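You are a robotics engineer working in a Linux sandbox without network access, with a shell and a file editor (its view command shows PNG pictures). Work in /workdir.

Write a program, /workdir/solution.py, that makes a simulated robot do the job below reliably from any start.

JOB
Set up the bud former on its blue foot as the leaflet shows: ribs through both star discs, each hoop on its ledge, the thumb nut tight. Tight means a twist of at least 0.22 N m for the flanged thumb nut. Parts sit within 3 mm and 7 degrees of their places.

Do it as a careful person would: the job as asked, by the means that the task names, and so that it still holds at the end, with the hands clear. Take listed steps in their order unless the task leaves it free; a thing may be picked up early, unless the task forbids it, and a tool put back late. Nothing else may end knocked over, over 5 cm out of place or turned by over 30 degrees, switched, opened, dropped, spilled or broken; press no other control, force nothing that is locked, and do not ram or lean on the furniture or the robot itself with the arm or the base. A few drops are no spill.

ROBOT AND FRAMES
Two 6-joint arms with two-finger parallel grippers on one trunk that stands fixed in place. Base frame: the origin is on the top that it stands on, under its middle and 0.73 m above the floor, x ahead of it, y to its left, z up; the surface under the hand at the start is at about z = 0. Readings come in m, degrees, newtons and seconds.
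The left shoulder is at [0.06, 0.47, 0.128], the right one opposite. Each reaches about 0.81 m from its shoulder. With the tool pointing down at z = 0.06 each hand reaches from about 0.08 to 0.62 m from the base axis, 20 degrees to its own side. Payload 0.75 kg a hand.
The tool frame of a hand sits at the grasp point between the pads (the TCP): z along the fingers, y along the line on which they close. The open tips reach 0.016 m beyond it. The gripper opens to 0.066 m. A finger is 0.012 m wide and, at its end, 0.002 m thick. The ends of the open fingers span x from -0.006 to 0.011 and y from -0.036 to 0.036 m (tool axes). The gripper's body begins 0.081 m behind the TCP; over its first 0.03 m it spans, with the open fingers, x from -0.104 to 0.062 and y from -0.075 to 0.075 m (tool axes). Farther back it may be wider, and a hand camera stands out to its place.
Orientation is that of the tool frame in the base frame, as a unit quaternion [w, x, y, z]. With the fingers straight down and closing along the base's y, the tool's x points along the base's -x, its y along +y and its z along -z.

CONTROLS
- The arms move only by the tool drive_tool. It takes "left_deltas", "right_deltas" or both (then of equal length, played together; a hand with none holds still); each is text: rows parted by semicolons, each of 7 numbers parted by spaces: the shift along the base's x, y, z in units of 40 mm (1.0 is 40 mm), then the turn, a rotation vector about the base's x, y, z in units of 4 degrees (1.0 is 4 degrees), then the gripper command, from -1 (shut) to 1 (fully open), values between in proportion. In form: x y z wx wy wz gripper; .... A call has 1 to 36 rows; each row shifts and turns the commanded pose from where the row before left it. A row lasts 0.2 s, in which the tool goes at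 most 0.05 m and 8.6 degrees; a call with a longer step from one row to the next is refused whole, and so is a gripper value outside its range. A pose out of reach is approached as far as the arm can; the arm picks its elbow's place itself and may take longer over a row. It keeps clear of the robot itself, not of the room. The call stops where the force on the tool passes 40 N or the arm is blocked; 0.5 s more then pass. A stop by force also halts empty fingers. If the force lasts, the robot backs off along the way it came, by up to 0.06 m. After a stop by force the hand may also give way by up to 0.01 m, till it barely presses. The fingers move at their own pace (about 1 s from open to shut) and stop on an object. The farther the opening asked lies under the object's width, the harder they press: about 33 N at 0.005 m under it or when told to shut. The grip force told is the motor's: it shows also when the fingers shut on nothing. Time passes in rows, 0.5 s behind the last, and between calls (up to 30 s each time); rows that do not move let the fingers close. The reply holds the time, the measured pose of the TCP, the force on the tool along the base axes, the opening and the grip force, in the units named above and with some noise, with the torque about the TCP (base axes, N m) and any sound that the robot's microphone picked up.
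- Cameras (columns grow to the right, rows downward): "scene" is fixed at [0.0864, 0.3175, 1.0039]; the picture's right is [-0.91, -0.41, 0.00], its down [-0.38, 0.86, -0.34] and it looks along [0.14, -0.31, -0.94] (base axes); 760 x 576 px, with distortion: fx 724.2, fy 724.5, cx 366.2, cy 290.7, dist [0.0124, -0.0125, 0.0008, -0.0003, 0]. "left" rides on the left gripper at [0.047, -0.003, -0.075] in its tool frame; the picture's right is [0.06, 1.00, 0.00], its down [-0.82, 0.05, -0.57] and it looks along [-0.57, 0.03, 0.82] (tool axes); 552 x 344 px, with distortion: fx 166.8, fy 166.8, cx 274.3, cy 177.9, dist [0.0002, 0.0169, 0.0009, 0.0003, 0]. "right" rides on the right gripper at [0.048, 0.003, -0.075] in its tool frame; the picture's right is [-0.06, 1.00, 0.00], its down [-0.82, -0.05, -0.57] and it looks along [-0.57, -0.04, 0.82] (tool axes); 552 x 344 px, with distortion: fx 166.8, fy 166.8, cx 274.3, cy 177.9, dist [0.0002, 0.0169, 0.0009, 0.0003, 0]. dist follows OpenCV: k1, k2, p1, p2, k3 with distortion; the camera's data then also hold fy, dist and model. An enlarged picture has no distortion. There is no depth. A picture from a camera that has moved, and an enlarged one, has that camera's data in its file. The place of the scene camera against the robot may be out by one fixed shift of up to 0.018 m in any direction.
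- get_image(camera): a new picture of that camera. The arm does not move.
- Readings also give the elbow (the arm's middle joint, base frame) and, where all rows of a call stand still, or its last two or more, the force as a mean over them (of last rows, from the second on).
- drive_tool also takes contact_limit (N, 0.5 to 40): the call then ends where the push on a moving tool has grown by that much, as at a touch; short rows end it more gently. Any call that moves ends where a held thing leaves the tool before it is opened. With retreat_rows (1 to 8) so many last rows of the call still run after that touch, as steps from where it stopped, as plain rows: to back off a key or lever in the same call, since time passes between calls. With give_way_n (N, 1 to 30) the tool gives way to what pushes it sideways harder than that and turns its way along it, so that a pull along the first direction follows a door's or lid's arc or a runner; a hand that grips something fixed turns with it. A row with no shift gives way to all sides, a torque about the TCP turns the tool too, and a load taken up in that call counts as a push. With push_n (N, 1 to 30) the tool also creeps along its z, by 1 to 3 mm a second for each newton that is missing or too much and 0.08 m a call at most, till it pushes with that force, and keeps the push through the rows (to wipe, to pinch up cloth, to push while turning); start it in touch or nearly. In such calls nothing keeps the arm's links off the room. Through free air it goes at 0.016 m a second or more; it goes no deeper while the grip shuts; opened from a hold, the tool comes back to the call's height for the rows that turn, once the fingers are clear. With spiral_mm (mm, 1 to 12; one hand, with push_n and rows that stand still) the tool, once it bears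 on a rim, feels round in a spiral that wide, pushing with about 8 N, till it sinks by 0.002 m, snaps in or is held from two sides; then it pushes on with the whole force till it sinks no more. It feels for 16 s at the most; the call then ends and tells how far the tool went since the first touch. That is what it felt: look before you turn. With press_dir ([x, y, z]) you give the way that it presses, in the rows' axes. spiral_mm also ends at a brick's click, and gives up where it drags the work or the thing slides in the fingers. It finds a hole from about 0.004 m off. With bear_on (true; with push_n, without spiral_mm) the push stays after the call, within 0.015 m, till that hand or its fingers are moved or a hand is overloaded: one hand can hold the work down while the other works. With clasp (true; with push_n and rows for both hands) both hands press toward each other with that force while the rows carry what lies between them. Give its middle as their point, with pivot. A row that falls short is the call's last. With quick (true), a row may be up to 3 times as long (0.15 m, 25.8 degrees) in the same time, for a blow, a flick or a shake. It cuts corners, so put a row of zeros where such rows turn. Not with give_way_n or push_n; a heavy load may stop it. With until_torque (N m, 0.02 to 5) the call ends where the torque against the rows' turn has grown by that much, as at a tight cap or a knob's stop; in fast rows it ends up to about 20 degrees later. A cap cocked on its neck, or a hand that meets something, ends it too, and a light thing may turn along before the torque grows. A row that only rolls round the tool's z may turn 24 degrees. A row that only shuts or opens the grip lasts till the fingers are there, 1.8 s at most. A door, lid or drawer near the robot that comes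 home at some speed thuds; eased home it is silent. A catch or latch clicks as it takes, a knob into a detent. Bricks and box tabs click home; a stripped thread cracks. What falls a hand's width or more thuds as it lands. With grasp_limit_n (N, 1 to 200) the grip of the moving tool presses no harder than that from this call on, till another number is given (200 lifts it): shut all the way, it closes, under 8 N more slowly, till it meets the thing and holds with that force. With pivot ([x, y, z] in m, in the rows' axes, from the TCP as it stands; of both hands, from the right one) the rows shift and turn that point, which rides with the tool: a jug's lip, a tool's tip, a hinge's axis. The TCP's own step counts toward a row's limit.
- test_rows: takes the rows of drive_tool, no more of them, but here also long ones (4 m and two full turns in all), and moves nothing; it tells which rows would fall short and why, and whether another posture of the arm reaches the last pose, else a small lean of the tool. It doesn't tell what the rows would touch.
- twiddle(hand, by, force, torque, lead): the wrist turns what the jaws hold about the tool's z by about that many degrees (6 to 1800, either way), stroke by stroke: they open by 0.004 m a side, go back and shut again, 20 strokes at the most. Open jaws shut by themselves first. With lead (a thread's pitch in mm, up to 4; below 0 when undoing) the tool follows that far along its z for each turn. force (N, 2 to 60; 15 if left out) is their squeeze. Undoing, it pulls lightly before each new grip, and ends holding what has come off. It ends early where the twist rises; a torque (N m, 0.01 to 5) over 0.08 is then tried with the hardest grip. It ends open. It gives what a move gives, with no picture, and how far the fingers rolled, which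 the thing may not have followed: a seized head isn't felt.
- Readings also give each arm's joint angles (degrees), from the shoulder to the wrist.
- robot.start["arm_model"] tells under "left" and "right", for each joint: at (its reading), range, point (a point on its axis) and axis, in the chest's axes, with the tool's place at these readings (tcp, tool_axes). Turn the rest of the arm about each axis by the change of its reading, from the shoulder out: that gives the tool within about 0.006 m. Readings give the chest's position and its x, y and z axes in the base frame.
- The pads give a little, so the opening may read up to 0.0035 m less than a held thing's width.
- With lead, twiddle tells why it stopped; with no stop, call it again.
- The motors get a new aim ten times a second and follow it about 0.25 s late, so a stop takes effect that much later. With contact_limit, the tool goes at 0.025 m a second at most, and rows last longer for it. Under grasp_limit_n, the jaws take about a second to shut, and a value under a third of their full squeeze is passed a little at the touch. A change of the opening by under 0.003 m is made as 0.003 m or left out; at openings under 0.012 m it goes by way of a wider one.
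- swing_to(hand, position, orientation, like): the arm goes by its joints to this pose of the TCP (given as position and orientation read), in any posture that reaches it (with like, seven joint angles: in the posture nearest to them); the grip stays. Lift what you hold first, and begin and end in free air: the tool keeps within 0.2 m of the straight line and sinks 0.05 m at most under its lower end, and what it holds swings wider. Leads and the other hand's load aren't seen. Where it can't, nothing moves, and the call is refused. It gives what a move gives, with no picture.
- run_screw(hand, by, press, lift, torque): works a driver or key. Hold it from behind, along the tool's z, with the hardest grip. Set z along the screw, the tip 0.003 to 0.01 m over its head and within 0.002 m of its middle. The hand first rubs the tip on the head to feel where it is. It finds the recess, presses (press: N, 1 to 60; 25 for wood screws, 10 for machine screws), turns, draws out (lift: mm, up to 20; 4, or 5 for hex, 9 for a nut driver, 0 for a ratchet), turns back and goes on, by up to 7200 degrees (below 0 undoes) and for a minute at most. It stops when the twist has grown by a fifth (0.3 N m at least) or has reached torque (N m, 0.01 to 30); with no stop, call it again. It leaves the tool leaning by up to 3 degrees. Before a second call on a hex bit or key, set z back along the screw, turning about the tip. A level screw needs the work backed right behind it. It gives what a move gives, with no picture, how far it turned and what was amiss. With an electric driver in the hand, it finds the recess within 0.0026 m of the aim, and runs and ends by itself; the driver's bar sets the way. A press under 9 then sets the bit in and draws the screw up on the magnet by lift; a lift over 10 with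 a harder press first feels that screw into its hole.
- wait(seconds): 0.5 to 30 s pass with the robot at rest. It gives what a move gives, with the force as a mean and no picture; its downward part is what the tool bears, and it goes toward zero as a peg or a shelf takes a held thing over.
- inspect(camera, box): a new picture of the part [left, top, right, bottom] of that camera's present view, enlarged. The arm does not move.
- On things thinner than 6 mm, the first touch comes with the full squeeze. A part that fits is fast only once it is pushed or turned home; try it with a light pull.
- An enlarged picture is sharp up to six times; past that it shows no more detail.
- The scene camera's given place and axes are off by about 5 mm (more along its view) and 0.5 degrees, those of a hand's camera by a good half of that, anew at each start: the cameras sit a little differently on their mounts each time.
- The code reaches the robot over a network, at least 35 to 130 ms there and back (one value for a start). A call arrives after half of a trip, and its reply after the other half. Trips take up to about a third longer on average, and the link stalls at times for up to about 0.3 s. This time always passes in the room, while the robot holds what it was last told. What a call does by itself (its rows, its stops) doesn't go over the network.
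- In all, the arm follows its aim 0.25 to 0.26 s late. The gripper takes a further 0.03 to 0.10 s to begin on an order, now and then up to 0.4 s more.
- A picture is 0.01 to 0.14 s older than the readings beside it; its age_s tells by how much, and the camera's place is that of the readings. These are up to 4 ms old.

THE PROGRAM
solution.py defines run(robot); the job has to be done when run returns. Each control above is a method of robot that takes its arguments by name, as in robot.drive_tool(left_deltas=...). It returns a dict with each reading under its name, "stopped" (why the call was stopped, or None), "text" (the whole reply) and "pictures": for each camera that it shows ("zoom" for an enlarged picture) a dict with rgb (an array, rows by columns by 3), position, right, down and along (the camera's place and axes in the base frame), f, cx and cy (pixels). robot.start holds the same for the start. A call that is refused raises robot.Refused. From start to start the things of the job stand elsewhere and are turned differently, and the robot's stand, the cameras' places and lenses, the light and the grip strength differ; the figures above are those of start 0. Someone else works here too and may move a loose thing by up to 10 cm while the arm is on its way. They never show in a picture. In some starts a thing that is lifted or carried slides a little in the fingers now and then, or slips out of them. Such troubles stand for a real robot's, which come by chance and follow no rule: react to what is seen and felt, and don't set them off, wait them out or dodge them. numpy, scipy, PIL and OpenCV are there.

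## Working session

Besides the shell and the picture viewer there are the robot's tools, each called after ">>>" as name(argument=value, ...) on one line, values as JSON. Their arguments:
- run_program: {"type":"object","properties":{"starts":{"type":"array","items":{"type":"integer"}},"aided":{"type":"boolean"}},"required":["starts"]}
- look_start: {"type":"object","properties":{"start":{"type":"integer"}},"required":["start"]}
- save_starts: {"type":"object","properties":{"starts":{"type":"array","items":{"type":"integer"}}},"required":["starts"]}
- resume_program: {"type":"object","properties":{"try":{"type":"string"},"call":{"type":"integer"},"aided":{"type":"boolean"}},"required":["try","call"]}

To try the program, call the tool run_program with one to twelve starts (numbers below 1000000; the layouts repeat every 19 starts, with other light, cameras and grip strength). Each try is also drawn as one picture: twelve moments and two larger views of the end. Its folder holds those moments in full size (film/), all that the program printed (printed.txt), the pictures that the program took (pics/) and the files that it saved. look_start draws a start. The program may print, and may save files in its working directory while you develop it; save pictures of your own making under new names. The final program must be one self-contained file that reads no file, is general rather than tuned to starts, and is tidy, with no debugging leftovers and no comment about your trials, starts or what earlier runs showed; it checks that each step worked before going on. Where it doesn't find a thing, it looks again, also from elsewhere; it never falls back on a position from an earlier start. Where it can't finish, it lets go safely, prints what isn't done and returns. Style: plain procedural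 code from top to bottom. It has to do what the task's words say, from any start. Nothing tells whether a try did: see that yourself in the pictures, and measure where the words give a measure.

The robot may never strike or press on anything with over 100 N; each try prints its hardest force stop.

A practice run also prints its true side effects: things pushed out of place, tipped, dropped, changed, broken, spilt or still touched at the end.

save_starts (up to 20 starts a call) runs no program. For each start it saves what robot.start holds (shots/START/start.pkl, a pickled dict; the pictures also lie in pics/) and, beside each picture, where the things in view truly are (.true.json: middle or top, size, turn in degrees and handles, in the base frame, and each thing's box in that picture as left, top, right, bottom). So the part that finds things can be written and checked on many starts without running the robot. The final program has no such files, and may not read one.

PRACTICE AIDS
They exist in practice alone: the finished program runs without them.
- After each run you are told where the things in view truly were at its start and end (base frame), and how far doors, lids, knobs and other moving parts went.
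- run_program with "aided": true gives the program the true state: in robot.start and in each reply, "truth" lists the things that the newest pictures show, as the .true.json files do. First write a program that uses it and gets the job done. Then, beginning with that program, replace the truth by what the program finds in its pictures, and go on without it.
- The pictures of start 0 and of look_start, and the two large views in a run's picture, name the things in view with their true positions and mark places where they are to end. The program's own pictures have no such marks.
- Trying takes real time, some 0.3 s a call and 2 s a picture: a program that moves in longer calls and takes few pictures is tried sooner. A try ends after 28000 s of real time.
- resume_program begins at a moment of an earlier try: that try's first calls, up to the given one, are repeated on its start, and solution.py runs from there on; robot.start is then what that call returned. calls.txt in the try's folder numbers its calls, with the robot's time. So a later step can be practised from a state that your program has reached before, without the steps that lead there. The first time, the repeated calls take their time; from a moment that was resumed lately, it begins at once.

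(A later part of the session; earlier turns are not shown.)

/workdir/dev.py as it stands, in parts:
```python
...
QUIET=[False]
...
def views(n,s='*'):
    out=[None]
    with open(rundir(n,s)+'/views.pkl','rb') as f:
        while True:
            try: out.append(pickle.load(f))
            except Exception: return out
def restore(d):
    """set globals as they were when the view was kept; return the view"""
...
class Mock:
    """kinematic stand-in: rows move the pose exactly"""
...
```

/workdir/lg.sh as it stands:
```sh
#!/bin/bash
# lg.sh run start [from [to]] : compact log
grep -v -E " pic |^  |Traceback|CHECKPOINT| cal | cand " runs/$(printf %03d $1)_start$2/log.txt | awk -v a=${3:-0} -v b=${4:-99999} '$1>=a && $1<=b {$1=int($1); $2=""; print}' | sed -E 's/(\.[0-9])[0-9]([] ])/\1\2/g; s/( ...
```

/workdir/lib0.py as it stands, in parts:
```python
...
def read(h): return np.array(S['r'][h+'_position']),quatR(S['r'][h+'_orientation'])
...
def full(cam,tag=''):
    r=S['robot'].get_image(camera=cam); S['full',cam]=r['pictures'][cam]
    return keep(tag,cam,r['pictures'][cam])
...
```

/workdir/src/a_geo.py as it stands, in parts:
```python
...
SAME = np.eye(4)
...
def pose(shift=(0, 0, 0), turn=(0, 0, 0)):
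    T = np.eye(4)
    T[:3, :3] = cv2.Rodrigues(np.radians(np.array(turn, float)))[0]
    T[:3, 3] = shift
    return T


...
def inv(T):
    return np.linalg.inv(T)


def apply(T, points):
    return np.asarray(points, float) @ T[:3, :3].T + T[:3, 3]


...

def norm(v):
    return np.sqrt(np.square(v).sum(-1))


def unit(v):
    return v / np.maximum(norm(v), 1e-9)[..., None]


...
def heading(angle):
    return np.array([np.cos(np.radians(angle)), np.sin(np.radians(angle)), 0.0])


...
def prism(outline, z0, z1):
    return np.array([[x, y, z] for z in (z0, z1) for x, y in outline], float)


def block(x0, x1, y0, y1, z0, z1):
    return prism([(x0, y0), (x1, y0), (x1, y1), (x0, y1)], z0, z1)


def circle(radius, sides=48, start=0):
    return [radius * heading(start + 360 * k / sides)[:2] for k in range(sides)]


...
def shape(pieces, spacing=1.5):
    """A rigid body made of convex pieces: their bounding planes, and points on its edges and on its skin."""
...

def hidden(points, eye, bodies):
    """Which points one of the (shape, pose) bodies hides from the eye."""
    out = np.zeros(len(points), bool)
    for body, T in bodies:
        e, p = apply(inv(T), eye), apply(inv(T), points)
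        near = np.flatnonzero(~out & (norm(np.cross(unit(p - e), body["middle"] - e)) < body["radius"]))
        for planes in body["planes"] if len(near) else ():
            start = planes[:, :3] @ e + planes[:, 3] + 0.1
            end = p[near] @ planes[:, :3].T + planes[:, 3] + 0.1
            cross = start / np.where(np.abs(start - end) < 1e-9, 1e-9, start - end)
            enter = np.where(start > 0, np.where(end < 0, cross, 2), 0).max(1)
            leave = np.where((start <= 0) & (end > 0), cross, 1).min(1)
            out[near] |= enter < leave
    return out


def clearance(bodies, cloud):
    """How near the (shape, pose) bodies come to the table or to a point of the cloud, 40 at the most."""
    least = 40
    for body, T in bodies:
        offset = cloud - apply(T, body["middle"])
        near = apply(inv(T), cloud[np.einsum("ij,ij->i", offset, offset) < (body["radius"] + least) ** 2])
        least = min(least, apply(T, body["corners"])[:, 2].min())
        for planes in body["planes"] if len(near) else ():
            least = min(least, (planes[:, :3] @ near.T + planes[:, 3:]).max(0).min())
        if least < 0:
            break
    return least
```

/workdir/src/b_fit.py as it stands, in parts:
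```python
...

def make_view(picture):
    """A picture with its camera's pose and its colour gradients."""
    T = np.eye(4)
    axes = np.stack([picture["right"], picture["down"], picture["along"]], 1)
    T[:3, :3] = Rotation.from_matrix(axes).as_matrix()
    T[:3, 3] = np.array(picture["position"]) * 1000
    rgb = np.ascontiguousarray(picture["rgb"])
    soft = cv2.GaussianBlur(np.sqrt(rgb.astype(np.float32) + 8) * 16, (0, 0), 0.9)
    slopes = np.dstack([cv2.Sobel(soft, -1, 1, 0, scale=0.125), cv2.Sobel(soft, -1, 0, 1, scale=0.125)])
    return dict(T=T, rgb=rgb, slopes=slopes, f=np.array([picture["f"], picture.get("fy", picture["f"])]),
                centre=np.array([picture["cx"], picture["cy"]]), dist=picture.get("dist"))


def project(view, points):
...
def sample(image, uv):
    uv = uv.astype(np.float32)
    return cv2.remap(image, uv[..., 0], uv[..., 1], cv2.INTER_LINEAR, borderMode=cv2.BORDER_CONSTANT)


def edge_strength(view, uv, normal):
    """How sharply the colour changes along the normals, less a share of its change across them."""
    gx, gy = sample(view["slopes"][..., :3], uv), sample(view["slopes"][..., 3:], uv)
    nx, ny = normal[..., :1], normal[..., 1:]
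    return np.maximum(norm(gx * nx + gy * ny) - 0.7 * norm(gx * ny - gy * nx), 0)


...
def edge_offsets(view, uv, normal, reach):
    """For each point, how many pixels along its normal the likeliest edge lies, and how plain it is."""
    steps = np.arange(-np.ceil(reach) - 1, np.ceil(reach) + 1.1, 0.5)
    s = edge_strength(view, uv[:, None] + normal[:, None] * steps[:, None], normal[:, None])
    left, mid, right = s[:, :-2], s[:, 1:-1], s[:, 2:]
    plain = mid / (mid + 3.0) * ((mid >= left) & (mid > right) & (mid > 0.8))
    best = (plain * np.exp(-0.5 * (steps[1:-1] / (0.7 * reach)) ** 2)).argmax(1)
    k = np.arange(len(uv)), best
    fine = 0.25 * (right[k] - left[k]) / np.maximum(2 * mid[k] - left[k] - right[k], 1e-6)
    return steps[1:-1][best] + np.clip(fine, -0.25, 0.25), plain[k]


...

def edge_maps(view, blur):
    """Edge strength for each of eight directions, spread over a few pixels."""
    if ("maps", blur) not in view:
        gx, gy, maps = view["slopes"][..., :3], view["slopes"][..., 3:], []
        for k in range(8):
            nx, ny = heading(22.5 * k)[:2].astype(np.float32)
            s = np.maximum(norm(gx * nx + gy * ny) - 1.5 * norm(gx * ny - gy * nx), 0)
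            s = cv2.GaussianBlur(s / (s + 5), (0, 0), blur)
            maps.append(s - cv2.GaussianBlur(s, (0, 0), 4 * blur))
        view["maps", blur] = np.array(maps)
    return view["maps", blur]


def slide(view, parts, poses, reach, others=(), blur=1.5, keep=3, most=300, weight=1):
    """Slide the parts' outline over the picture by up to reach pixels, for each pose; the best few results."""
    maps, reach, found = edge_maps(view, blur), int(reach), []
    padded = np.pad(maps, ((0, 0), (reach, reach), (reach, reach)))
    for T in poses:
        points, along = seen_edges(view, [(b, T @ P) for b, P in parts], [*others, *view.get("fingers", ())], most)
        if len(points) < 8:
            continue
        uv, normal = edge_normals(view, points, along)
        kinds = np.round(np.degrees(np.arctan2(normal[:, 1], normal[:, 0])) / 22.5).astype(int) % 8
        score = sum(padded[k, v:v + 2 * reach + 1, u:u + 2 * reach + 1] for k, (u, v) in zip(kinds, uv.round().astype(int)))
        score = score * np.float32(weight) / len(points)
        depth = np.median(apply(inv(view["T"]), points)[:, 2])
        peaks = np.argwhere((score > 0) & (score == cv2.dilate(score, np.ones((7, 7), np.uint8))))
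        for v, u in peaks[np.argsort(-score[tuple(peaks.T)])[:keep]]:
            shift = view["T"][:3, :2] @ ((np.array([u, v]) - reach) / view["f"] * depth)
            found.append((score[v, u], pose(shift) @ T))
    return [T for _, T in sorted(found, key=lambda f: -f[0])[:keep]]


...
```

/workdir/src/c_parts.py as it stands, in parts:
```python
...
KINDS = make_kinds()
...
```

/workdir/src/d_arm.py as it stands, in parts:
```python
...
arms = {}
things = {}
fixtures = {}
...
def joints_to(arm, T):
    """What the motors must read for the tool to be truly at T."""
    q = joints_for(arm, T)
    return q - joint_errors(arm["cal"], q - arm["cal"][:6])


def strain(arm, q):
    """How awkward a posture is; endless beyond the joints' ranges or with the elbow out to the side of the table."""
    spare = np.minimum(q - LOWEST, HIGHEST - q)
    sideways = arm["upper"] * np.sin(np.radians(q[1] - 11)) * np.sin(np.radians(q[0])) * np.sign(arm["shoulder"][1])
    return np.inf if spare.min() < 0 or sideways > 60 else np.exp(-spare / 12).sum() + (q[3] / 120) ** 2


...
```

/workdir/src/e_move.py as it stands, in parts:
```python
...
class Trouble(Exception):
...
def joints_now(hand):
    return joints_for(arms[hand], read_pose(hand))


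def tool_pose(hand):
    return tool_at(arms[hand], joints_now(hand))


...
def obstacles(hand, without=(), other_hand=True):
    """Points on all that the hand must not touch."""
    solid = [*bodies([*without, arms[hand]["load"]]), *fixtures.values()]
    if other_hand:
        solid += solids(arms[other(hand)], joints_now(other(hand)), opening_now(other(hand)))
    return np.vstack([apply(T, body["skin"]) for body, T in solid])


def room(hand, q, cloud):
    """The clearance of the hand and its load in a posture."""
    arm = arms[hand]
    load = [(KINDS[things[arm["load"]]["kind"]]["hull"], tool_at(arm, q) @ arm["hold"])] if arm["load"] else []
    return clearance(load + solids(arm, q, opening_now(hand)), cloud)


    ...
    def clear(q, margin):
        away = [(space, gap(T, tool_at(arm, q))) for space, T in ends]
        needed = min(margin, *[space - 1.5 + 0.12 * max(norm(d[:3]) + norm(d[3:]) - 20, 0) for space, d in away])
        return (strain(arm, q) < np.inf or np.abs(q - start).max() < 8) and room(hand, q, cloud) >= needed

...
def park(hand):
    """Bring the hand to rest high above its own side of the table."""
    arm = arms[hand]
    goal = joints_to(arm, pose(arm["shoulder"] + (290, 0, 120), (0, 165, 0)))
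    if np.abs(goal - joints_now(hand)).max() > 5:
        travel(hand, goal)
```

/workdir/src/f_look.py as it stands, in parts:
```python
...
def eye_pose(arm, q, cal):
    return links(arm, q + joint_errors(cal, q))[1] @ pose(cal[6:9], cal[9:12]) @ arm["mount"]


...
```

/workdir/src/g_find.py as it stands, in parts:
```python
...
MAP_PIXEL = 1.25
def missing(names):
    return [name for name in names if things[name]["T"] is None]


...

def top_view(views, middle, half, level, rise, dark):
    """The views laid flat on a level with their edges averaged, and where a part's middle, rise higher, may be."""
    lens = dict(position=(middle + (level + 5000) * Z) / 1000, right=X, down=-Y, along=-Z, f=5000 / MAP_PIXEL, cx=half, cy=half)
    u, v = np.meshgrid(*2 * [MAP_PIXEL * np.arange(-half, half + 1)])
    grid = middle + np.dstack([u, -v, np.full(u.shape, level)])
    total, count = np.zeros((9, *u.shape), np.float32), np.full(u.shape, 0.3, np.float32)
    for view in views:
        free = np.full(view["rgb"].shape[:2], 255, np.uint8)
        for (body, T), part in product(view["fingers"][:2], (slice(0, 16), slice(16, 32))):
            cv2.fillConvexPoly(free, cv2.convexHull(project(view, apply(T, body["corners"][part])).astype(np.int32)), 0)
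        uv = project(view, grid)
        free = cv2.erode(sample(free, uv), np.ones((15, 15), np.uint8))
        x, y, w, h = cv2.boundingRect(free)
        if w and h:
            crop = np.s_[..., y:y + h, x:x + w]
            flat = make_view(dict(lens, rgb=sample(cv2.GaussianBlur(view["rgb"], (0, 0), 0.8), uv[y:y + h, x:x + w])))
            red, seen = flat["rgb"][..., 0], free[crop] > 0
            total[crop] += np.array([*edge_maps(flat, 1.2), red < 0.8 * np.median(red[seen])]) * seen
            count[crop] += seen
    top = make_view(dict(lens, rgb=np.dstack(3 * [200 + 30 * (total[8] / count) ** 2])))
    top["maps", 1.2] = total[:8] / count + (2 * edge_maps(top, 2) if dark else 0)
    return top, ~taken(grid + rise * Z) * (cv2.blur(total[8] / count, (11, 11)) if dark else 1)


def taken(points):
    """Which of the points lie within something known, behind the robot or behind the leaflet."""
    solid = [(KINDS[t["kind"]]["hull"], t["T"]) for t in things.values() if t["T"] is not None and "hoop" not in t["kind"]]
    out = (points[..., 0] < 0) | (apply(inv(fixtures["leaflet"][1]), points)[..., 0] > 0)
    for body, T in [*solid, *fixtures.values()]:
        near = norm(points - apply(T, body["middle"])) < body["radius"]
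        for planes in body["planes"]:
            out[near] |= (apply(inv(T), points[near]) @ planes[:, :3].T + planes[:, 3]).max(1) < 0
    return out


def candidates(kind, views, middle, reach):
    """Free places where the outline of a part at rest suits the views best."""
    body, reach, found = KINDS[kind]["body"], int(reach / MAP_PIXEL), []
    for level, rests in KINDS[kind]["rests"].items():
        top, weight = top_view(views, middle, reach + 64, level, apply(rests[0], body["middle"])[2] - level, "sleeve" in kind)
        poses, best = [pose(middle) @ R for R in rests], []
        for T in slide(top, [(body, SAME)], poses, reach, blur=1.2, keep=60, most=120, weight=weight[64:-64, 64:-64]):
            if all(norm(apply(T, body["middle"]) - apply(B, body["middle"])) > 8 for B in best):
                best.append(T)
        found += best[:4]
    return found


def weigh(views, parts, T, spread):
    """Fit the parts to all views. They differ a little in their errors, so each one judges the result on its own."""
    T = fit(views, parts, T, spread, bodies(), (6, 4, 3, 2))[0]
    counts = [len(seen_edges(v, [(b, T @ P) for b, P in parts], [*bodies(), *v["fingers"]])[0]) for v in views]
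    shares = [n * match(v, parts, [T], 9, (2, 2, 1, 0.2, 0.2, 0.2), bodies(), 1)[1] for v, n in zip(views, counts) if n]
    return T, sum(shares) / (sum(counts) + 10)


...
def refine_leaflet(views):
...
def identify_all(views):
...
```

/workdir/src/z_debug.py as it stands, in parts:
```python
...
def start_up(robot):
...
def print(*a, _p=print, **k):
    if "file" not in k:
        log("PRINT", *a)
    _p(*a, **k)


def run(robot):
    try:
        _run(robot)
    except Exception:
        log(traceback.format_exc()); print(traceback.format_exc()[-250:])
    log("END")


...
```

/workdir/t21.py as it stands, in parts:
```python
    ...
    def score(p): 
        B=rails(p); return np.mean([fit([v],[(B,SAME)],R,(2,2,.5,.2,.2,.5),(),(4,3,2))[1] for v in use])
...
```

```bash
cd /workdir && cat > t34.py <<'E'
import resource,cProfile,pstats
def rss(t): print(t,resource.getrusage(resource.RUSAGE_SELF).ru_maxrss//1024,'MB',round(time.process_time(),1),'s')
from dev import *
rss('import')
QUIET[0]=True
m=Mock(0); start_up(m); rss('startup')
V=views(26,0); vs=[restore(d) for d in V[1:] if d['tag']=='survey']; print(vs[0]['rgb'].shape,len(vs)); del V
for v in vs: v['T']=eye_pose(arms[v['camera']],v['q'],arms[v['camera']]['cal'])
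rss('views'); del fixtures['unseen']
refine_leaflet(vs); rss('leaflet')
for fn in ('top_view','candidates','weigh'):
    def w(f,fn=fn):
        def g(*a,**k):
            b=resource.getrusage(resource.RUSAGE_SELF).ru_maxrss
            r=f(*a,**k)
            if resource.getrusage(resource.RUSAGE_SELF).ru_maxrss>b+5000: rss(fn)
            return r
        return g
    globals()[fn]=sys.modules['dev'].__dict__[fn]=w(globals()[fn])
cProfile.run('identify_all(vs)','/tmp/p'); rss('all'); print(missing(things))
pstats.Stats('/tmp/p').sort_stats('cumtime').print_stats(22)
E
python3 t34.py | cut -c1-150; nproc; free -m
```

```text
import 110 MB 1.4 s
startup 170 MB 2.3 s
(347, 552, 3) 12
views 221 MB 2.4 s
leaflet 257 MB 8.0 s
top_view 441 MB 9.5 s
candidates 489 MB 11.0 s
candidates 505 MB 24.0 s
candidates 523 MB 32.0 s
top_view 562 MB 59.6 s
candidates 562 MB 59.9 s
all 562 MB 79.8 s
[]
Fri Dec 25 22:42:06 2026    /tmp/p

         16640844 function calls (16640826 primitive calls) in 64.567 seconds

   Ordered by: cumulative time
   List reduced from 277 to 22 due to restriction <22>

   ncalls  tottime  percall  cumtime  percall filename:lineno(function)
        1    0.000    0.000   64.567   64.567 {built-in method builtins.exec}
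        1    0.000    0.000   64.567   64.567 <string>:1(<module>)
        1    0.000    0.000   64.567   64.567 /workdir/src/g_find.py:134(identify_all)
   107/89    0.015    0.000   59.825    0.672 /workdir/t34.py:13(g)
        2    0.001    0.000   52.602   26.301 /workdir/src/g_find.py:84(identify)
        9    0.008    0.001   30.536    3.393 /workdir/src/g_find.py:63(candidates)
       80    0.011    0.000   29.274    0.366 /workdir/src/g_find.py:76(weigh)
      387    0.838    0.002   29.272    0.076 /workdir/src/b_fit.py:82(fit)
       18    0.688    0.038   26.992    1.500 /workdir/src/g_find.py:28(top_view)
     8040    1.241    0.000   16.333    0.002 /workdir/src/b_fit.py:70(edge_offsets)
     8040    0.606    0.000   14.885    0.002 /workdir/src/b_fit.py:40(edge_strength)
      541    4.966    0.009   14.353    0.027 /workdir/src/b_fit.py:120(edge_maps)
   411871   14.252    0.000   14.252    0.000 {method 'reduce' of 'numpy.ufunc' objects}
      303    0.006    0.000   13.744    0.045 /workdir/src/b_fit.py:153(match)
    16512    0.025    0.000   13.495    0.001 /workdir/src/b_fit.py:35(sample)
    16512   13.276    0.001   13.276    0.001 {remap}
   219074    1.365    0.000   12.879    0.000 /workdir/src/a_geo.py:41(norm)
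     4208    0.663    0.000   12.407    0.003 /workdir/src/b_fit.py:47(seen_edges)
   266139    0.107    0.000   11.974    0.000 {method 'sum' of 'numpy.ndarray' objects}
        1    0.000    0.000   11.766   11.766 /workdir/src/g_find.py:94(identify_rack)
     4208    3.681    0.001   10.721    0.003 /workdir/src/a_geo.py:134(hidden)


2
               total        used        free      shared  buff/cache   available
Mem:            3984         364        3531          13         309        3620
Swap:              0           0           0
```

```bash
cd /workdir && cp -r src src_v3 && python3 - <<'E'
import re
def sub(f,a,b):
    s=open(f).read(); assert s.count(a)==1,(f,a,s.count(a)); open(f,'w').write(s.replace(a,b))
sub('src/a_geo.py','''def norm(v):
    return np.sqrt(np.square(v).sum(-1))
''','''def dot(a, b):
    return np.einsum("...i,...i->...", a, b)


def norm(v):
    return np.sqrt(dot(v, v))
''')
sub('src/a_geo.py','''np.einsum("ij,ij->i", offset, offset)''','dot(offset, offset)')
sub('src/a_geo.py','''            start = planes[:, :3] @ e + planes[:, 3] + 0.1
            end = p[near] @ planes[:, :3].T + planes[:, 3] + 0.1
            cross = start / np.where(np.abs(start - end) < 1e-9, 1e-9, start - end)
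            enter = np.where(start > 0, np.where(end < 0, cross, 2), 0).max(1)
            leave = np.where((start <= 0) & (end > 0), cross, 1).min(1)
            out[near] |= enter < leave
''','''            start = (planes[:, :3] @ e + planes[:, 3] + 0.1)[:, None]
            end = planes[:, :3] @ p[near].T + planes[:, 3:] + 0.1
            facing, beyond = start[:, 0] > 0, np.maximum(np.sign(start) * -end, 0)
            cross = np.abs(start) / (np.abs(start) + beyond + 1e-9)
            out[near] |= cross[facing].max(0, initial=0) + 1e-6 < cross[~facing].min(0, initial=1)
''')
sub('src/b_fit.py','''    slopes = np.dstack([cv2.Sobel(soft, -1, 1, 0, scale=0.125), cv2.Sobel(soft, -1, 0, 1, scale=0.125)])
''','''    slopes = cv2.Sobel(soft, -1, 1, 0, scale=0.125), cv2.Sobel(soft, -1, 0, 1, scale=0.125)
''')
sub('src/b_fit.py','''def edge_strength(view, uv, normal):
    """How sharply the colour changes along the normals, less a share of its change across them."""
    gx, gy = sample(view["slopes"][..., :3], uv), sample(view["slopes"][..., 3:], uv)
    nx, ny = normal[..., :1], normal[..., 1:]
    return np.maximum(norm(gx * nx + gy * ny) - 0.7 * norm(gx * ny - gy * nx), 0)
''','''def moments(gx, gy):
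    return dot(gx, gx), dot(gx, gy), dot(gy, gy)


def edge_strength(xx, xy, yy, nx, ny, share):
    """How sharply the colour changes along the normal, less a share of its change across it."""
    along = xx * (nx * nx) + xy * (2 * nx * ny) + yy * (ny * ny)
    return np.maximum(np.sqrt(np.abs(along)) - share * np.sqrt(np.abs(xx + yy - along)), 0)
''')
sub('src/b_fit.py','''    s = edge_strength(view, uv[:, None] + normal[:, None] * steps[:, None], normal[:, None])
''','''    probes = uv[:, None] + normal[:, None] * steps[:, None]
    s = edge_strength(*moments(*[sample(g, probes) for g in view["slopes"]]), normal[:, :1], normal[:, 1:], 0.7)
''')
sub('src/b_fit.py','''        gx, gy, maps = view["slopes"][..., :3], view["slopes"][..., 3:], []
        for k in range(8):
            nx, ny = heading(22.5 * k)[:2].astype(np.float32)
            s = np.maximum(norm(gx * nx + gy * ny) - 1.5 * norm(gx * ny - gy * nx), 0)
            s = cv2.GaussianBlur(s / (s + 5), (0, 0), blur)
            maps.append(s - cv2.GaussianBlur(s, (0, 0), 4 * blur))
        view["maps", blur] = np.array(maps)
    return view["maps", blur]
''','''        view["maps", blur] = list(spread_edges(view, blur))
    return view["maps", blur]
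''')
sub('src/b_fit.py','''def edge_maps(view, blur):
    """Edge strength for each of eight directions, spread over a few pixels."""
    if ("maps", blur) not in view:
        view["maps", blur] = list(spread_edges(view, blur))
    return view["maps", blur]
''','''def edge_maps(view, blur):
    """Edge strength for each of eight directions in turn, spread over a few pixels."""
    sums = moments(*view["slopes"])
    for k in range(8):
        s = edge_strength(*sums, *heading(22.5 * k)[:2].astype(np.float32), 1.5)
        s = cv2.GaussianBlur(s / (s + 5), (0, 0), blur)
        yield s - cv2.GaussianBlur(s, (0, 0), 4 * blur)
''')
sub('src/b_fit.py','''def slide(view, parts, poses, reach, others=(), blur=1.5, keep=3, most=300, weight=1):''','''def slide(view, parts, poses, reach, others=(), keep=3, most=300, weight=1):''')
sub('src/b_fit.py','''    maps, reach, found = edge_maps(view, blur), int(reach), []
    padded = np.pad(maps, ((0, 0), (reach, reach), (reach, reach)))
''','''    if "maps" not in view:
        view["maps"] = [m.astype(np.float16) for m in edge_maps(view, 1.5)]
    reach, found = int(reach), []
''')
sub('src/b_fit.py','''        score = sum(padded[k, v:v + 2 * reach + 1, u:u + 2 * reach + 1] for k, (u, v) in zip(kinds, uv.round().astype(int)))
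''','''        score = np.zeros((2 * reach + 1, 2 * reach + 1), np.float32)
        for k, (u, v) in zip(kinds, uv.round().astype(int) - reach):
            patch = view["maps"][k][max(v, 0):v + 2 * reach + 1, max(u, 0):u + 2 * reach + 1]
            score[max(-v, 0):, max(-u, 0):][:len(patch), :patch.shape[1]] += patch
''')
sub('src/b_fit.py','[m.astype(np.float16) for m in edge_maps(view, 1.5)]','list(edge_maps(view, 1.5))')
s=open('src/g_find.py').read()
a=s.index('def top_view'); b=s.index('def taken')
s=s[:a]+'''def top_view(views, middle, half, level, dark):
    """The views laid flat on a level with their edges averaged, and how dark each place is. Some parts show by darkness."""
    lens = dict(position=(middle + (level + 5000) * Z) / 1000, right=X, down=-Y, along=-Z, f=5000 / MAP_PIXEL, cx=half, cy=half)
    size = (2 * half + 1, 2 * half + 1)
    corners = np.float32(block(0, 2 * half, 0, 2 * half, 0, 0)[:4, :2])
    total, count = np.zeros((9, *size), np.float32), np.full(size, 0.3, np.float32)
    for view in views:
        free = np.full(view["rgb"].shape[:2], 255, np.uint8)
        for (body, T), part in product(view["fingers"][:2], (slice(0, 16), slice(16, 32))):
            cv2.fillConvexPoly(free, cv2.convexHull(project(view, apply(T, body["corners"][part])).astype(np.int32)), 0)
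        plane = inv(view["T"])[:3] @ np.c_[np.stack([MAP_PIXEL * X, -MAP_PIXEL * Y, middle + level * Z + MAP_PIXEL * half * (Y - X)]), Z].T
        flatten = inv(np.c_[np.diag(view["f"]), view["centre"]].tolist() @ plane + 0 if False else np.vstack([np.c_[np.diag(view["f"]), view["centre"]], Z]) @ plane)
        free = cv2.erode(cv2.warpPerspective(free, flatten, size), np.ones((15, 15), np.uint8))
        x, y, w, h = cv2.boundingRect(free)
        if w and h:
            crop = np.s_[y:y + h, x:x + w]
            flat = make_view(dict(lens, rgb=cv2.warpPerspective(cv2.GaussianBlur(view["rgb"], (0, 0), 0.8), flatten, size)[crop]))
            red, seen = flat["rgb"][..., 0], free[crop] > 0
            for layer, values in zip(total, [*edge_maps(flat, 1.2), red < 0.8 * np.median(red[seen])]):
                layer[crop] += values * seen
            count[crop] += seen
    total /= count
    top = make_view(dict(lens, rgb=200 + 30 * total[8] ** 2))
    for layer, values in zip(total, edge_maps(dict(slopes=[g[..., None] for g in top["slopes"]]), 1.2)) if dark else ():
        layer += 2 * values
    return dict(top, maps=total[:8]), cv2.blur(total[8], (11, 11)) if dark else 1


'''+s[b:]
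open('src/g_find.py','w').write(s)
E
grep -n "slopes\|edge_strength\|\"maps\"" src/*.py dev.py dry.py | cut -c1-170
```

```text
src/b_fit.py:13:    slopes = cv2.Sobel(soft, -1, 1, 0, scale=0.125), cv2.Sobel(soft, -1, 0, 1, scale=0.125)
src/b_fit.py:14:    return dict(T=T, rgb=rgb, slopes=slopes, f=np.array([picture["f"], picture.get("fy", picture["f"])]),
src/b_fit.py:44:def edge_strength(xx, xy, yy, nx, ny, share):
src/b_fit.py:77:    s = edge_strength(*moments(*[sample(g, probes) for g in view["slopes"]]), normal[:, :1], normal[:, 1:], 0.7)
src/b_fit.py:126:    sums = moments(*view["slopes"])
src/b_fit.py:128:        s = edge_strength(*sums, *heading(22.5 * k)[:2].astype(np.float32), 1.5)
src/b_fit.py:135:    if "maps" not in view:
src/b_fit.py:136:        view["maps"] = list(edge_maps(view, 1.5))
src/b_fit.py:146:            patch = view["maps"][k][max(v, 0):v + 2 * reach + 1, max(u, 0):u + 2 * reach + 1]
src/g_find.py:51:    for layer, values in zip(total, edge_maps(dict(slopes=[g[..., None] for g in top["slopes"]]), 1.2)) if dark else ():
src/z_debug.py:18:    d = {n: v for n, v in view.items() if isinstance(n, str) and n not in ("slopes", "fingers", "rgb")}
src/z_debug.py:51:    lenses = {c: {k: (np.zeros_like(v) if k == "rgb" else v) for k, v in l.items() if isinstance(k, str) and k != "slopes"} for c, l in state["lenses"].
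```

```bash
cd /workdir && python3 - <<'E'
def sub(f,a,b):
    s=open(f).read(); assert s.count(a)==1,(f,a,s.count(a)); open(f,'w').write(s.replace(a,b))
sub('src/b_fit.py','''def make_view(picture):''','''def slopes_of(image):
    soft = cv2.GaussianBlur(np.sqrt(image.astype(np.float32) + 8) * 16, (0, 0), 0.9)
    return [np.atleast_3d(cv2.Sobel(soft, -1, *order, scale=0.125)) for order in ((1, 0), (0, 1))]


def make_view(picture):''')
sub('src/b_fit.py','''    soft = cv2.GaussianBlur(np.sqrt(rgb.astype(np.float32) + 8) * 16, (0, 0), 0.9)
    slopes = cv2.Sobel(soft, -1, 1, 0, scale=0.125), cv2.Sobel(soft, -1, 0, 1, scale=0.125)
    return dict(T=T, rgb=rgb, slopes=slopes, f=''','''    return dict(T=T, rgb=rgb, slopes=slopes_of(rgb), f=''')
sub('src/b_fit.py','def edge_maps(view, blur):','def edge_maps(slopes, blur):')
sub('src/b_fit.py','''moments(*view["slopes"])
    for k''','''moments(*slopes)
    for k''')
sub('src/b_fit.py','list(edge_maps(view, 1.5))','list(edge_maps(view["slopes"], 1.5))')
s=open('src/g_find.py').read()
a=s.index('def top_view'); b=s.index('def taken')
s=s[:a]+'''def top_view(views, middle, half, level, dark):
    """The views laid flat on a level with their edges averaged. For a dark part, darkness and its outline count too."""
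    size = (2 * half + 1, 2 * half + 1)
    top = dict(T=pose(middle + (level + 5000) * Z, (180, 0, 0)), rgb=np.zeros(size, np.uint8), f=5000 / MAP_PIXEL, centre=half, dist=None)
    total, count = np.zeros((9, *size), np.float32), np.full(size, 0.3, np.float32)
    for view in views:
        free = np.full(view["rgb"].shape[:2], 255, np.uint8)
        for (body, T), part in product(view["fingers"][:2], (slice(0, 16), slice(16, 32))):
            cv2.fillConvexPoly(free, cv2.convexHull(project(view, apply(T, body["corners"][part])).astype(np.int32)), 0)
        square = prism(circle(100, 4), level, level)[:4] + view["T"][:3, 3] * (1, 1, 0)
        flatten = cv2.getPerspectiveTransform(*[project(v, square).astype(np.float32) for v in (view, top)])
        free = cv2.erode(cv2.warpPerspective(free, flatten, size), np.ones((15, 15), np.uint8))
        x, y, w, h = cv2.boundingRect(free)
        if w and h:
            crop = np.s_[y:y + h, x:x + w]
            flat = cv2.warpPerspective(cv2.GaussianBlur(view["rgb"], (0, 0), 0.8), flatten, size)[crop]
            red, seen = flat[..., 0], free[crop] > 0
            for layer, values in zip(total, [*edge_maps(slopes_of(flat), 1.2), red < 0.8 * np.median(red[seen])]):
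                layer[crop] += values * seen
            count[crop] += seen
    total /= count
    for layer, values in zip(total, edge_maps(slopes_of(200 + 52 * total[8] ** 2), 1.2) if dark else ()):
        layer += 2 * values
    return dict(top, maps=total[:8]), cv2.blur(total[8], (11, 11)) if dark else np.ones(size)


'''+s[b:]
a=s.index('def candidates'); b=s.index('def weigh')
s=s[:a]+'''def candidates(kind, views, middle, reach):
    """Free places where the outline of a part at rest suits the views best."""
    body, pixels, found = KINDS[kind]["body"], int(reach / MAP_PIXEL), []
    u, v = np.meshgrid(*2 * [np.linspace(-reach, reach, pixels // 2)])
    for level, rests in KINDS[kind]["rests"].items():
        top, darkness = top_view(views, middle, pixels + 64, level, "sleeve" in kind)
        free = ~taken(middle + np.dstack([u, -v, np.full(u.shape, apply(rests[0], body["middle"])[2])]))
        weight = darkness[64:-64, 64:-64] * cv2.resize(free.astype(np.float32), (2 * pixels + 1, 2 * pixels + 1))
        best = []
        for T in slide(top, [(body, SAME)], [pose(middle) @ R for R in rests], pixels, keep=60, most=120, weight=weight):
            if all(norm(apply(T, body["middle"]) - apply(B, body["middle"])) > 8 for B in best):
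                best.append(T)
        found += best[:4]
    return found


'''+s[b:]
open('src/g_find.py','w').write(s)
sub('src/z_debug.py','not in ("slopes", "fingers", "rgb")','not in ("slopes", "fingers", "rgb", "maps")')
sub('src/z_debug.py','and k != "slopes"}','and k not in ("slopes", "maps")}')
E
python3 t34.py | cut -c1-150
```

```text
import 110 MB 1.6 s
startup 155 MB 2.1 s
(347, 552, 3) 12
views 214 MB 2.2 s
leaflet 247 MB 3.6 s
top_view 287 MB 4.0 s
candidates 287 MB 5.4 s
top_view 305 MB 10.0 s
top_view 337 MB 10.6 s
candidates 337 MB 10.8 s
top_view 355 MB 13.8 s
candidates 355 MB 14.0 s
top_view 362 MB 23.6 s
candidates 362 MB 23.8 s
all 362 MB 30.8 s
[]
Fri Dec 25 22:43:40 2026    /tmp/p

         17627093 function calls (17627075 primitive calls) in 25.539 seconds

   Ordered by: cumulative time
   List reduced from 266 to 22 due to restriction <22>

   ncalls  tottime  percall  cumtime  percall filename:lineno(function)
        1    0.000    0.000   25.539   25.539 {built-in method builtins.exec}
        1    0.000    0.000   25.539   25.539 <string>:1(<module>)
        1    0.000    0.000   25.539   25.539 /workdir/src/g_find.py:139(identify_all)
   107/89    0.011    0.000   22.903    0.257 /workdir/t34.py:13(g)
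        2    0.000    0.000   19.318    9.659 /workdir/src/g_find.py:89(identify)
       80    0.008    0.000   14.685    0.184 /workdir/src/g_find.py:81(weigh)
      381    0.716    0.002   13.767    0.036 /workdir/src/b_fit.py:89(fit)
     4188    0.593    0.000    9.692    0.002 /workdir/src/b_fit.py:53(seen_edges)
        9    0.016    0.002    8.207    0.912 /workdir/src/g_find.py:65(candidates)
     4188    2.576    0.001    8.145    0.002 /workdir/src/a_geo.py:138(hidden)
      296    0.005    0.000    6.215    0.021 /workdir/src/b_fit.py:160(match)
        1    0.000    0.000    6.023    6.023 /workdir/src/g_find.py:99(identify_rack)
       18    0.435    0.024    4.828    0.268 /workdir/src/g_find.py:28(top_view)
      314    2.653    0.008    4.313    0.014 /workdir/src/b_fit.py:136(slide)
     7872    1.134    0.000    3.397    0.000 /workdir/src/b_fit.py:76(edge_offsets)
     2034    0.119    0.000    3.119    0.002 /workdir/src/b_fit.py:127(edge_maps)
   208945    0.128    0.000    2.030    0.000 /workdir/src/a_geo.py:28(inv)
   222268    0.292    0.000    2.000    0.000 /workdir/src/a_geo.py:41(dot)
     4052    1.983    0.000    1.983    0.000 {GaussianBlur}
```

```bash
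cd /workdir && python3 - <<'E'
def sub(f,a,b):
    s=open(f).read(); assert s.count(a)==1,(f,a,s.count(a)); open(f,'w').write(s.replace(a,b))
s=open('src/a_geo.py').read()
a=s.index('def hidden'); b=s.index('def clearance')
s=s[:a]+'''def hidden(points, eye, bodies):
    """Which points one of the (shape, pose) bodies hides from the eye."""
    out, rays, far = np.zeros(len(points), bool), unit(points - eye), norm(points - eye)
    for body, T in bodies:
        middle = apply(T, body["middle"]) - eye
        near = np.flatnonzero(~out & (norm(rays * np.clip(rays @ middle, 0, far)[:, None] - middle) < body["radius"]))
        ends = apply(inv(T), np.vstack([eye, points[near]])).T if len(near) else None
        for planes in body["planes"] if len(near) else ():
            heights = planes[:, :3] @ ends + planes[:, 3:] + 0.1
            start, facing = np.abs(heights[:, :1]), heights[:, 0] > 0
            cross = start / (start + np.maximum(np.sign(heights[:, :1]) * -heights[:, 1:], 1e-9))
            out[near] |= cross[facing].max(0, initial=0) + 1e-6 < cross[~facing].min(0, initial=1)
    return out


'''+s[b:]
open('src/a_geo.py','w').write(s)
sub('src/b_fit.py','list(edge_maps(view["slopes"], 1.5))','[np.int8(125 * m) for m in edge_maps(view["slopes"], 1.5)]')
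E
python3 t34.py | cut -c1-150 | head -30; cat t17.py | head -40
```

```text
import 110 MB 1.7 s
startup 148 MB 2.3 s
(347, 552, 3) 12
views 205 MB 2.5 s
leaflet 209 MB 3.9 s
top_view 251 MB 4.3 s
candidates 251 MB 5.9 s
top_view 288 MB 11.1 s
candidates 288 MB 11.3 s
top_view 294 MB 13.9 s
candidates 294 MB 14.1 s
top_view 301 MB 22.8 s
candidates 301 MB 23.0 s
all 301 MB 28.6 s
[]
Fri Dec 25 22:44:29 2026    /tmp/p

         8950592 function calls (8950574 primitive calls) in 23.082 seconds

   Ordered by: cumulative time
   List reduced from 266 to 22 due to restriction <22>

   ncalls  tottime  percall  cumtime  percall filename:lineno(function)
        1    0.000    0.000   23.081   23.081 {built-in method builtins.exec}
        1    0.000    0.000   23.081   23.081 <string>:1(<module>)
        1    0.000    0.000   23.081   23.081 /workdir/src/g_find.py:139(identify_all)
   107/89    0.013    0.000   20.477    0.230 /workdir/t34.py:13(g)
        2    0.001    0.000   16.740    8.370 /workdir/src/g_find.py:89(identify)
      381    0.792    0.002   11.870    0.031 /workdir/src/b_fit.py:89(fit)
       80    0.008    0.000   11.620    0.145 /workdir/src/g_find.py:81(weigh)
from dev import *
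import dev
CAND=[]
def lg(*a): CAND.append(a)
dev.log=lg
def load(n,s):
    fixtures.clear(); start_up(Mock(int(s)%19)); V=views(n,s); vs=[restore(d) for d in V[1:] if d['tag']=='survey']
    for v in vs: v['T']=eye_pose(arms[v['camera']],v['q'],arms[v['camera']]['cal'])
    del fixtures['unseen']
    return vs
if __name__=='__main__':
  for s in sys.argv[1:]:
    CAND.clear(); vs=load(11,s); tr=truth(int(s)); t0=time.time()
    identify_all(vs); out=[]
    for n,t in things.items():
        if n in tr and (not n.startswith('rib') or n=='rib 1'):
            if n=='rack': continue
            m=body_of(n)['middle']
            if t['T'] is None: out.append(n+' NONE'); continue
            e=norm(apply(t['T'],m)-apply(tr[n],m))
            if n=='rib 1': e=min(norm(apply(t['T'],m)-apply(tr[k],m)) for k in ('rib 1','rib 8'))
            sh=[c[3] for c in CAND if c[0]=='cand' and c[1]==n]+[0,0]
            out.append('%s %.0f (%.2f %.2f)'%(n[0]+n.split()[-1][:2],e,sh[0],sh[1]))
    print(s,' '.join(out),[c[1][[1,2,9,10]] for c in CAND if c[0]=='rack'][0],[round(float(c[3]),2) for c in CAND if c[0]=='leaflet' and len(c)>3],round(time.time()-t0),flush=True)
    pickle.dump(dict(things=dict(things),fixtures=dict(fixtures),arms=dict(arms)),open(f'v/world{s}.pkl','wb'))
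```

```bash
cd /workdir && sed -e 's/load(11,s)/load(26,s)/; s/^    identify_all(vs)/    refine_leaflet(vs); identify_all(vs)/; s/v\/world{s}/v\/worldb{s}/' t17.py > t35.py && (python3 t35.py 0 2 8 9 10 12 > /tmp/a1 & python3 t35.py 14 15 16 17 18 > /tmp/a2; wait; cat /tmp/a1 /tmp/a2); ./lg.sh 26 13 | head
```

```text
0 ssl 5 (0.97 0.85) lsl 3 (0.90 0.62) wdi 4 (0.85 0.57) ndi 3 (0.85 0.53) lho 6 (0.84 0.58) mho 6 (0.89 0.64) sho 7 (0.85 0.62) nnu 6 (0.90 0.90) r1 5 (0.00 0.00) [0.29 0.79 0.67 0.37] [0.9] 22
2 ssl 3 (0.92 0.61) lsl 3 (0.93 0.56) wdi 3 (0.84 0.54) ndi 5 (0.85 0.54) lho 2 (0.85 0.48) mho 2 (0.92 0.57) sho 2 (0.85 0.51) nnu 3 (0.90 0.89) r1 3 (0.00 0.00) [0.3  0.75 0.69 0.2 ] [0.83] 23
8 ssl 3 (0.94 0.76) lsl 3 (0.81 0.59) wdi 4 (0.88 0.53) ndi 3 (0.86 0.52) lho 3 (0.87 0.48) mho 4 (0.91 0.59) sho 3 (0.87 0.55) nnu 3 (0.93 0.80) r1 3 (0.00 0.00) [0.29 0.79 0.77 0.24] [0.92] 21
9 ssl 4 (0.96 0.77) lsl 3 (0.95 0.64) wdi 2 (0.86 0.54) ndi 3 (0.77 0.56) lho 2 (0.87 0.48) mho 2 (0.93 0.57) sho 2 (0.86 0.55) nnu 4 (0.92 0.55) r1 2 (0.00 0.00) [0.36 0.81 0.66 0.24] [0.78] 21
10 ssl 6 (0.87 0.73) lsl 5 (0.89 0.59) wdi 6 (0.80 0.54) ndi 7 (0.84 0.51) lho 2 (0.89 0.48) mho 3 (0.86 0.57) sho 2 (0.95 0.50) nnu 6 (0.84 0.67) r1 5 (0.00 0.00) [0.32 0.67 0.67 0.4 ] [0.89] 21
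12 ssl 2 (0.96 0.80) lsl 10 (0.94 0.94) wdi 3 (0.91 0.58) ndi 3 (0.88 0.64) lho 2 (0.87 0.54) mho 2 (0.84 0.51) sho 2 (0.84 0.61) nnu 2 (0.94 0.58) r1 2 (0.00 0.00) [0.27 0.87 0.84 0.45] [0.77] 19
14 ssl 4 (0.90 0.76) lsl 4 (0.92 0.76) wdi 4 (0.87 0.52) ndi 3 (0.84 0.52) lho 2 (0.84 0.45) mho 1 (0.89 0.58) sho 2 (0.83 0.60) nnu 2 (0.92 0.91) r1 1 (0.00 0.00) [0.27 0.83 0.73 0.27] [0.96] 22
15 ssl 3 (0.92 0.71) lsl 2 (0.90 0.53) wdi 2 (0.84 0.84) ndi 3 (0.82 0.51) lho 4 (0.92 0.51) mho 4 (0.97 0.54) sho 3 (0.96 0.54) nnu 1 (0.88 0.64) r1 1 (0.00 0.00) [0.19 0.82 0.74 0.37] [0.85] 21
16 ssl 2 (0.98 0.72) lsl 5 (0.95 0.40) wdi 3 (0.86 0.49) ndi 5 (0.83 0.53) lho 1 (0.92 0.40) mho 2 (0.91 0.55) sho 1 (0.94 0.55) nnu 1 (0.92 0.82) r1 3 (0.00 0.00) [0.28 0.65 0.69 0.23] [0.93] 22
17 ssl 9 (0.94 0.77) lsl 5 (0.87 0.80) wdi 6 (0.86 0.55) ndi 6 (0.88 0.53) lho 4 (0.83 0.40) mho 4 (0.88 0.47) sho 4 (0.89 0.55) nnu 4 (0.80 0.80) r1 7 (0.00 0.00) [0.18 0.8  0.77 0.26] [0.87] 22
18 ssl 10 (0.95 0.38) lsl 11 (0.82 0.61) wdi 11 (0.84 0.54) ndi 10 (0.83 0.56) lho 11 (0.86 0.55) mho 11 (0.92 0.57) sho 11 (0.89 0.63) nnu 11 (0.79 0.60) r1 10 (0.00 0.00) [0.2  0.75 0.58 0.38] [0.78] 22
```

```bash
cd /workdir && cat runs/026_start13/log.txt | head -20; cat > t36.py <<'E'
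from dev import *
import dev
for s in range(19):
    fixtures.clear(); QUIET[0]=True; start_up(Mock(s)); things['foot']['T']=pose((320,0,0))
    out=[]
    for h in arms:
        q=joints_now(h); arm=arms[h]
        g=joints_to(arm, pose(arm["shoulder"] + (290, 0, 120), (0, 165, 0)))
        out.append((h,tool_pose(h)[:3,3].round(),round(room(h,q,obstacles(h))),round(room(h,g,obstacles(h))),round(strain(arm,q),1)))
    t=time.time()
    try:
        for h in arms: park(h)
        r='ok'
    except Trouble as e: r=str(e)
    print(s,out,r,round(time.time()-t,1))
E
python3 t36.py
```

```text
   0.0    1 leaflet [522.81 -74.74  -0.31] 0.84
   0.0    8 TEXT clock: 6.0 | left_position: [0.3482, 0.472, 0.2548] | left_orientation: [0.138, 0.003, 0.99, -0.006] | left_contact_force: [3.1, 1.4, 3.6] | left_torque: [0.0, 0.17, -0.05] | left_grip_width: 0.066 | left_finger_force: 0.1 | left_joint angles: [-1.2, -23.7, 0.0, 109.8, 1.1, 78.0, -1.6] | left_elbow: [-0.0061, 0.4691, 0.427] | right_position: [0.3526, -0.0279, 0.2155] | right_orientation: [-0.005, -0.002, 1.0, -0.005]
   6.0   17 PRINT Giving up: no free way for the right hand
  24.1   41 PRINT Not done: short sleeve, wide disc, long sleeve, narrow disc, rib, rib, rib, rib, rib, rib, rib, rib, large hoop, middle hoop, small hoop, nut
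  24.1   41 END
0 [('left', array([333., 254., 264.]), 40, 40, np.float64(0.1)), ('right', array([344., -83., 217.]), 36, 40, np.float64(0.3))] ok 0.1
1 [('left', array([407., 334., 258.]), 40, 40, np.float64(0.1)), ('right', array([348., -65., 216.]), 34, 40, np.float64(0.4))] ok 0.1
2 [('left', array([428., 303., 218.]), 37, 40, np.float64(0.1)), ('right', array([ 338., -104.,  217.]), 36, 40, np.float64(0.2))] ok 0.1
3 [('left', array([320., 153., 274.]), 40, 40, np.float64(0.2)), ('right', array([ 338., -106.,  218.]), 36, 40, np.float64(0.2))] ok 0.1
4 [('left', array([324., 266., 262.]), 40, 40, np.float64(0.1)), ('right', array([352., -41., 216.]), 29, 40, np.float64(1.0))] ok 0.1
5 [('left', array([293., 300., 324.]), 40, 40, np.float64(0.4)), ('right', array([290.,   5., 216.]), 32, 40, inf)] ok 0.1
6 [('left', array([271., 228., 336.]), 40, 40, np.float64(0.4)), ('right', array([288., -34., 216.]), 34, 40, np.float64(0.4))] ok 0.1
7 [('left', array([287., 209., 320.]), 40, 40, np.float64(0.4)), ('right', array([287., -43., 260.]), 40, 40, np.float64(0.8))] ok 0.1
8 [('left', array([406., 266., 218.]), 37, 40, np.float64(0.1)), ('right', array([341., -93., 217.]), 35, 40, np.float64(0.2))] ok 0.1
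9 [('left', array([307., 177., 271.]), 40, 40, np.float64(0.2)), ('right', array([ 333., -121.,  263.]), 40, 40, np.float64(0.3))] ok 0.1
10 [('left', array([334., 363., 246.]), 40, 40, np.float64(0.1)), ('right', array([289.,  -3., 216.]), 33, 40, np.float64(1.1))] ok 0.1
11 [('left', array([313., 166., 272.]), 40, 40, np.float64(0.2)), ('right', array([ 338., -107.,  218.]), 37, 40, np.float64(0.2))] ok 0.1
12 [('left', array([340., 362., 293.]), 40, 40, np.float64(0.2)), ('right', array([290.,   2., 215.]), 32, 40, np.float64(1.6))] ok 0.1
13 [('left', array([273., 226., 334.]), 40, 40, np.float64(0.4)), ('right', array([353., -28., 215.]), 28, 40, inf)] ok 0.8
14 [('left', array([366., 202., 218.]), 37, 40, np.float64(0.1)), ('right', array([349., -63., 240.]), 40, 40, np.float64(0.8))] ok 0.1
15 [('left', array([292., 200., 269.]), 40, 40, np.float64(0.2)), ('right', array([288., -32., 216.]), 34, 40, np.float64(0.4))] ok 0.1
16 [('left', array([308., 175., 278.]), 40, 40, np.float64(0.2)), ('right', array([ 334., -119.,  257.]), 40, 40, np.float64(0.3))] ok 0.1
17 [('left', array([278., 220., 324.]), 40, 40, np.float64(0.4)), ('right', array([282., -66., 266.]), 40, 40, np.float64(0.5))] ok 0.1
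18 [('left', array([307., 177., 256.]), 40, 40, np.float64(0.2)), ('right', array([348., -66., 216.]), 35, 40, np.float64(0.4))] ok 0.1
```

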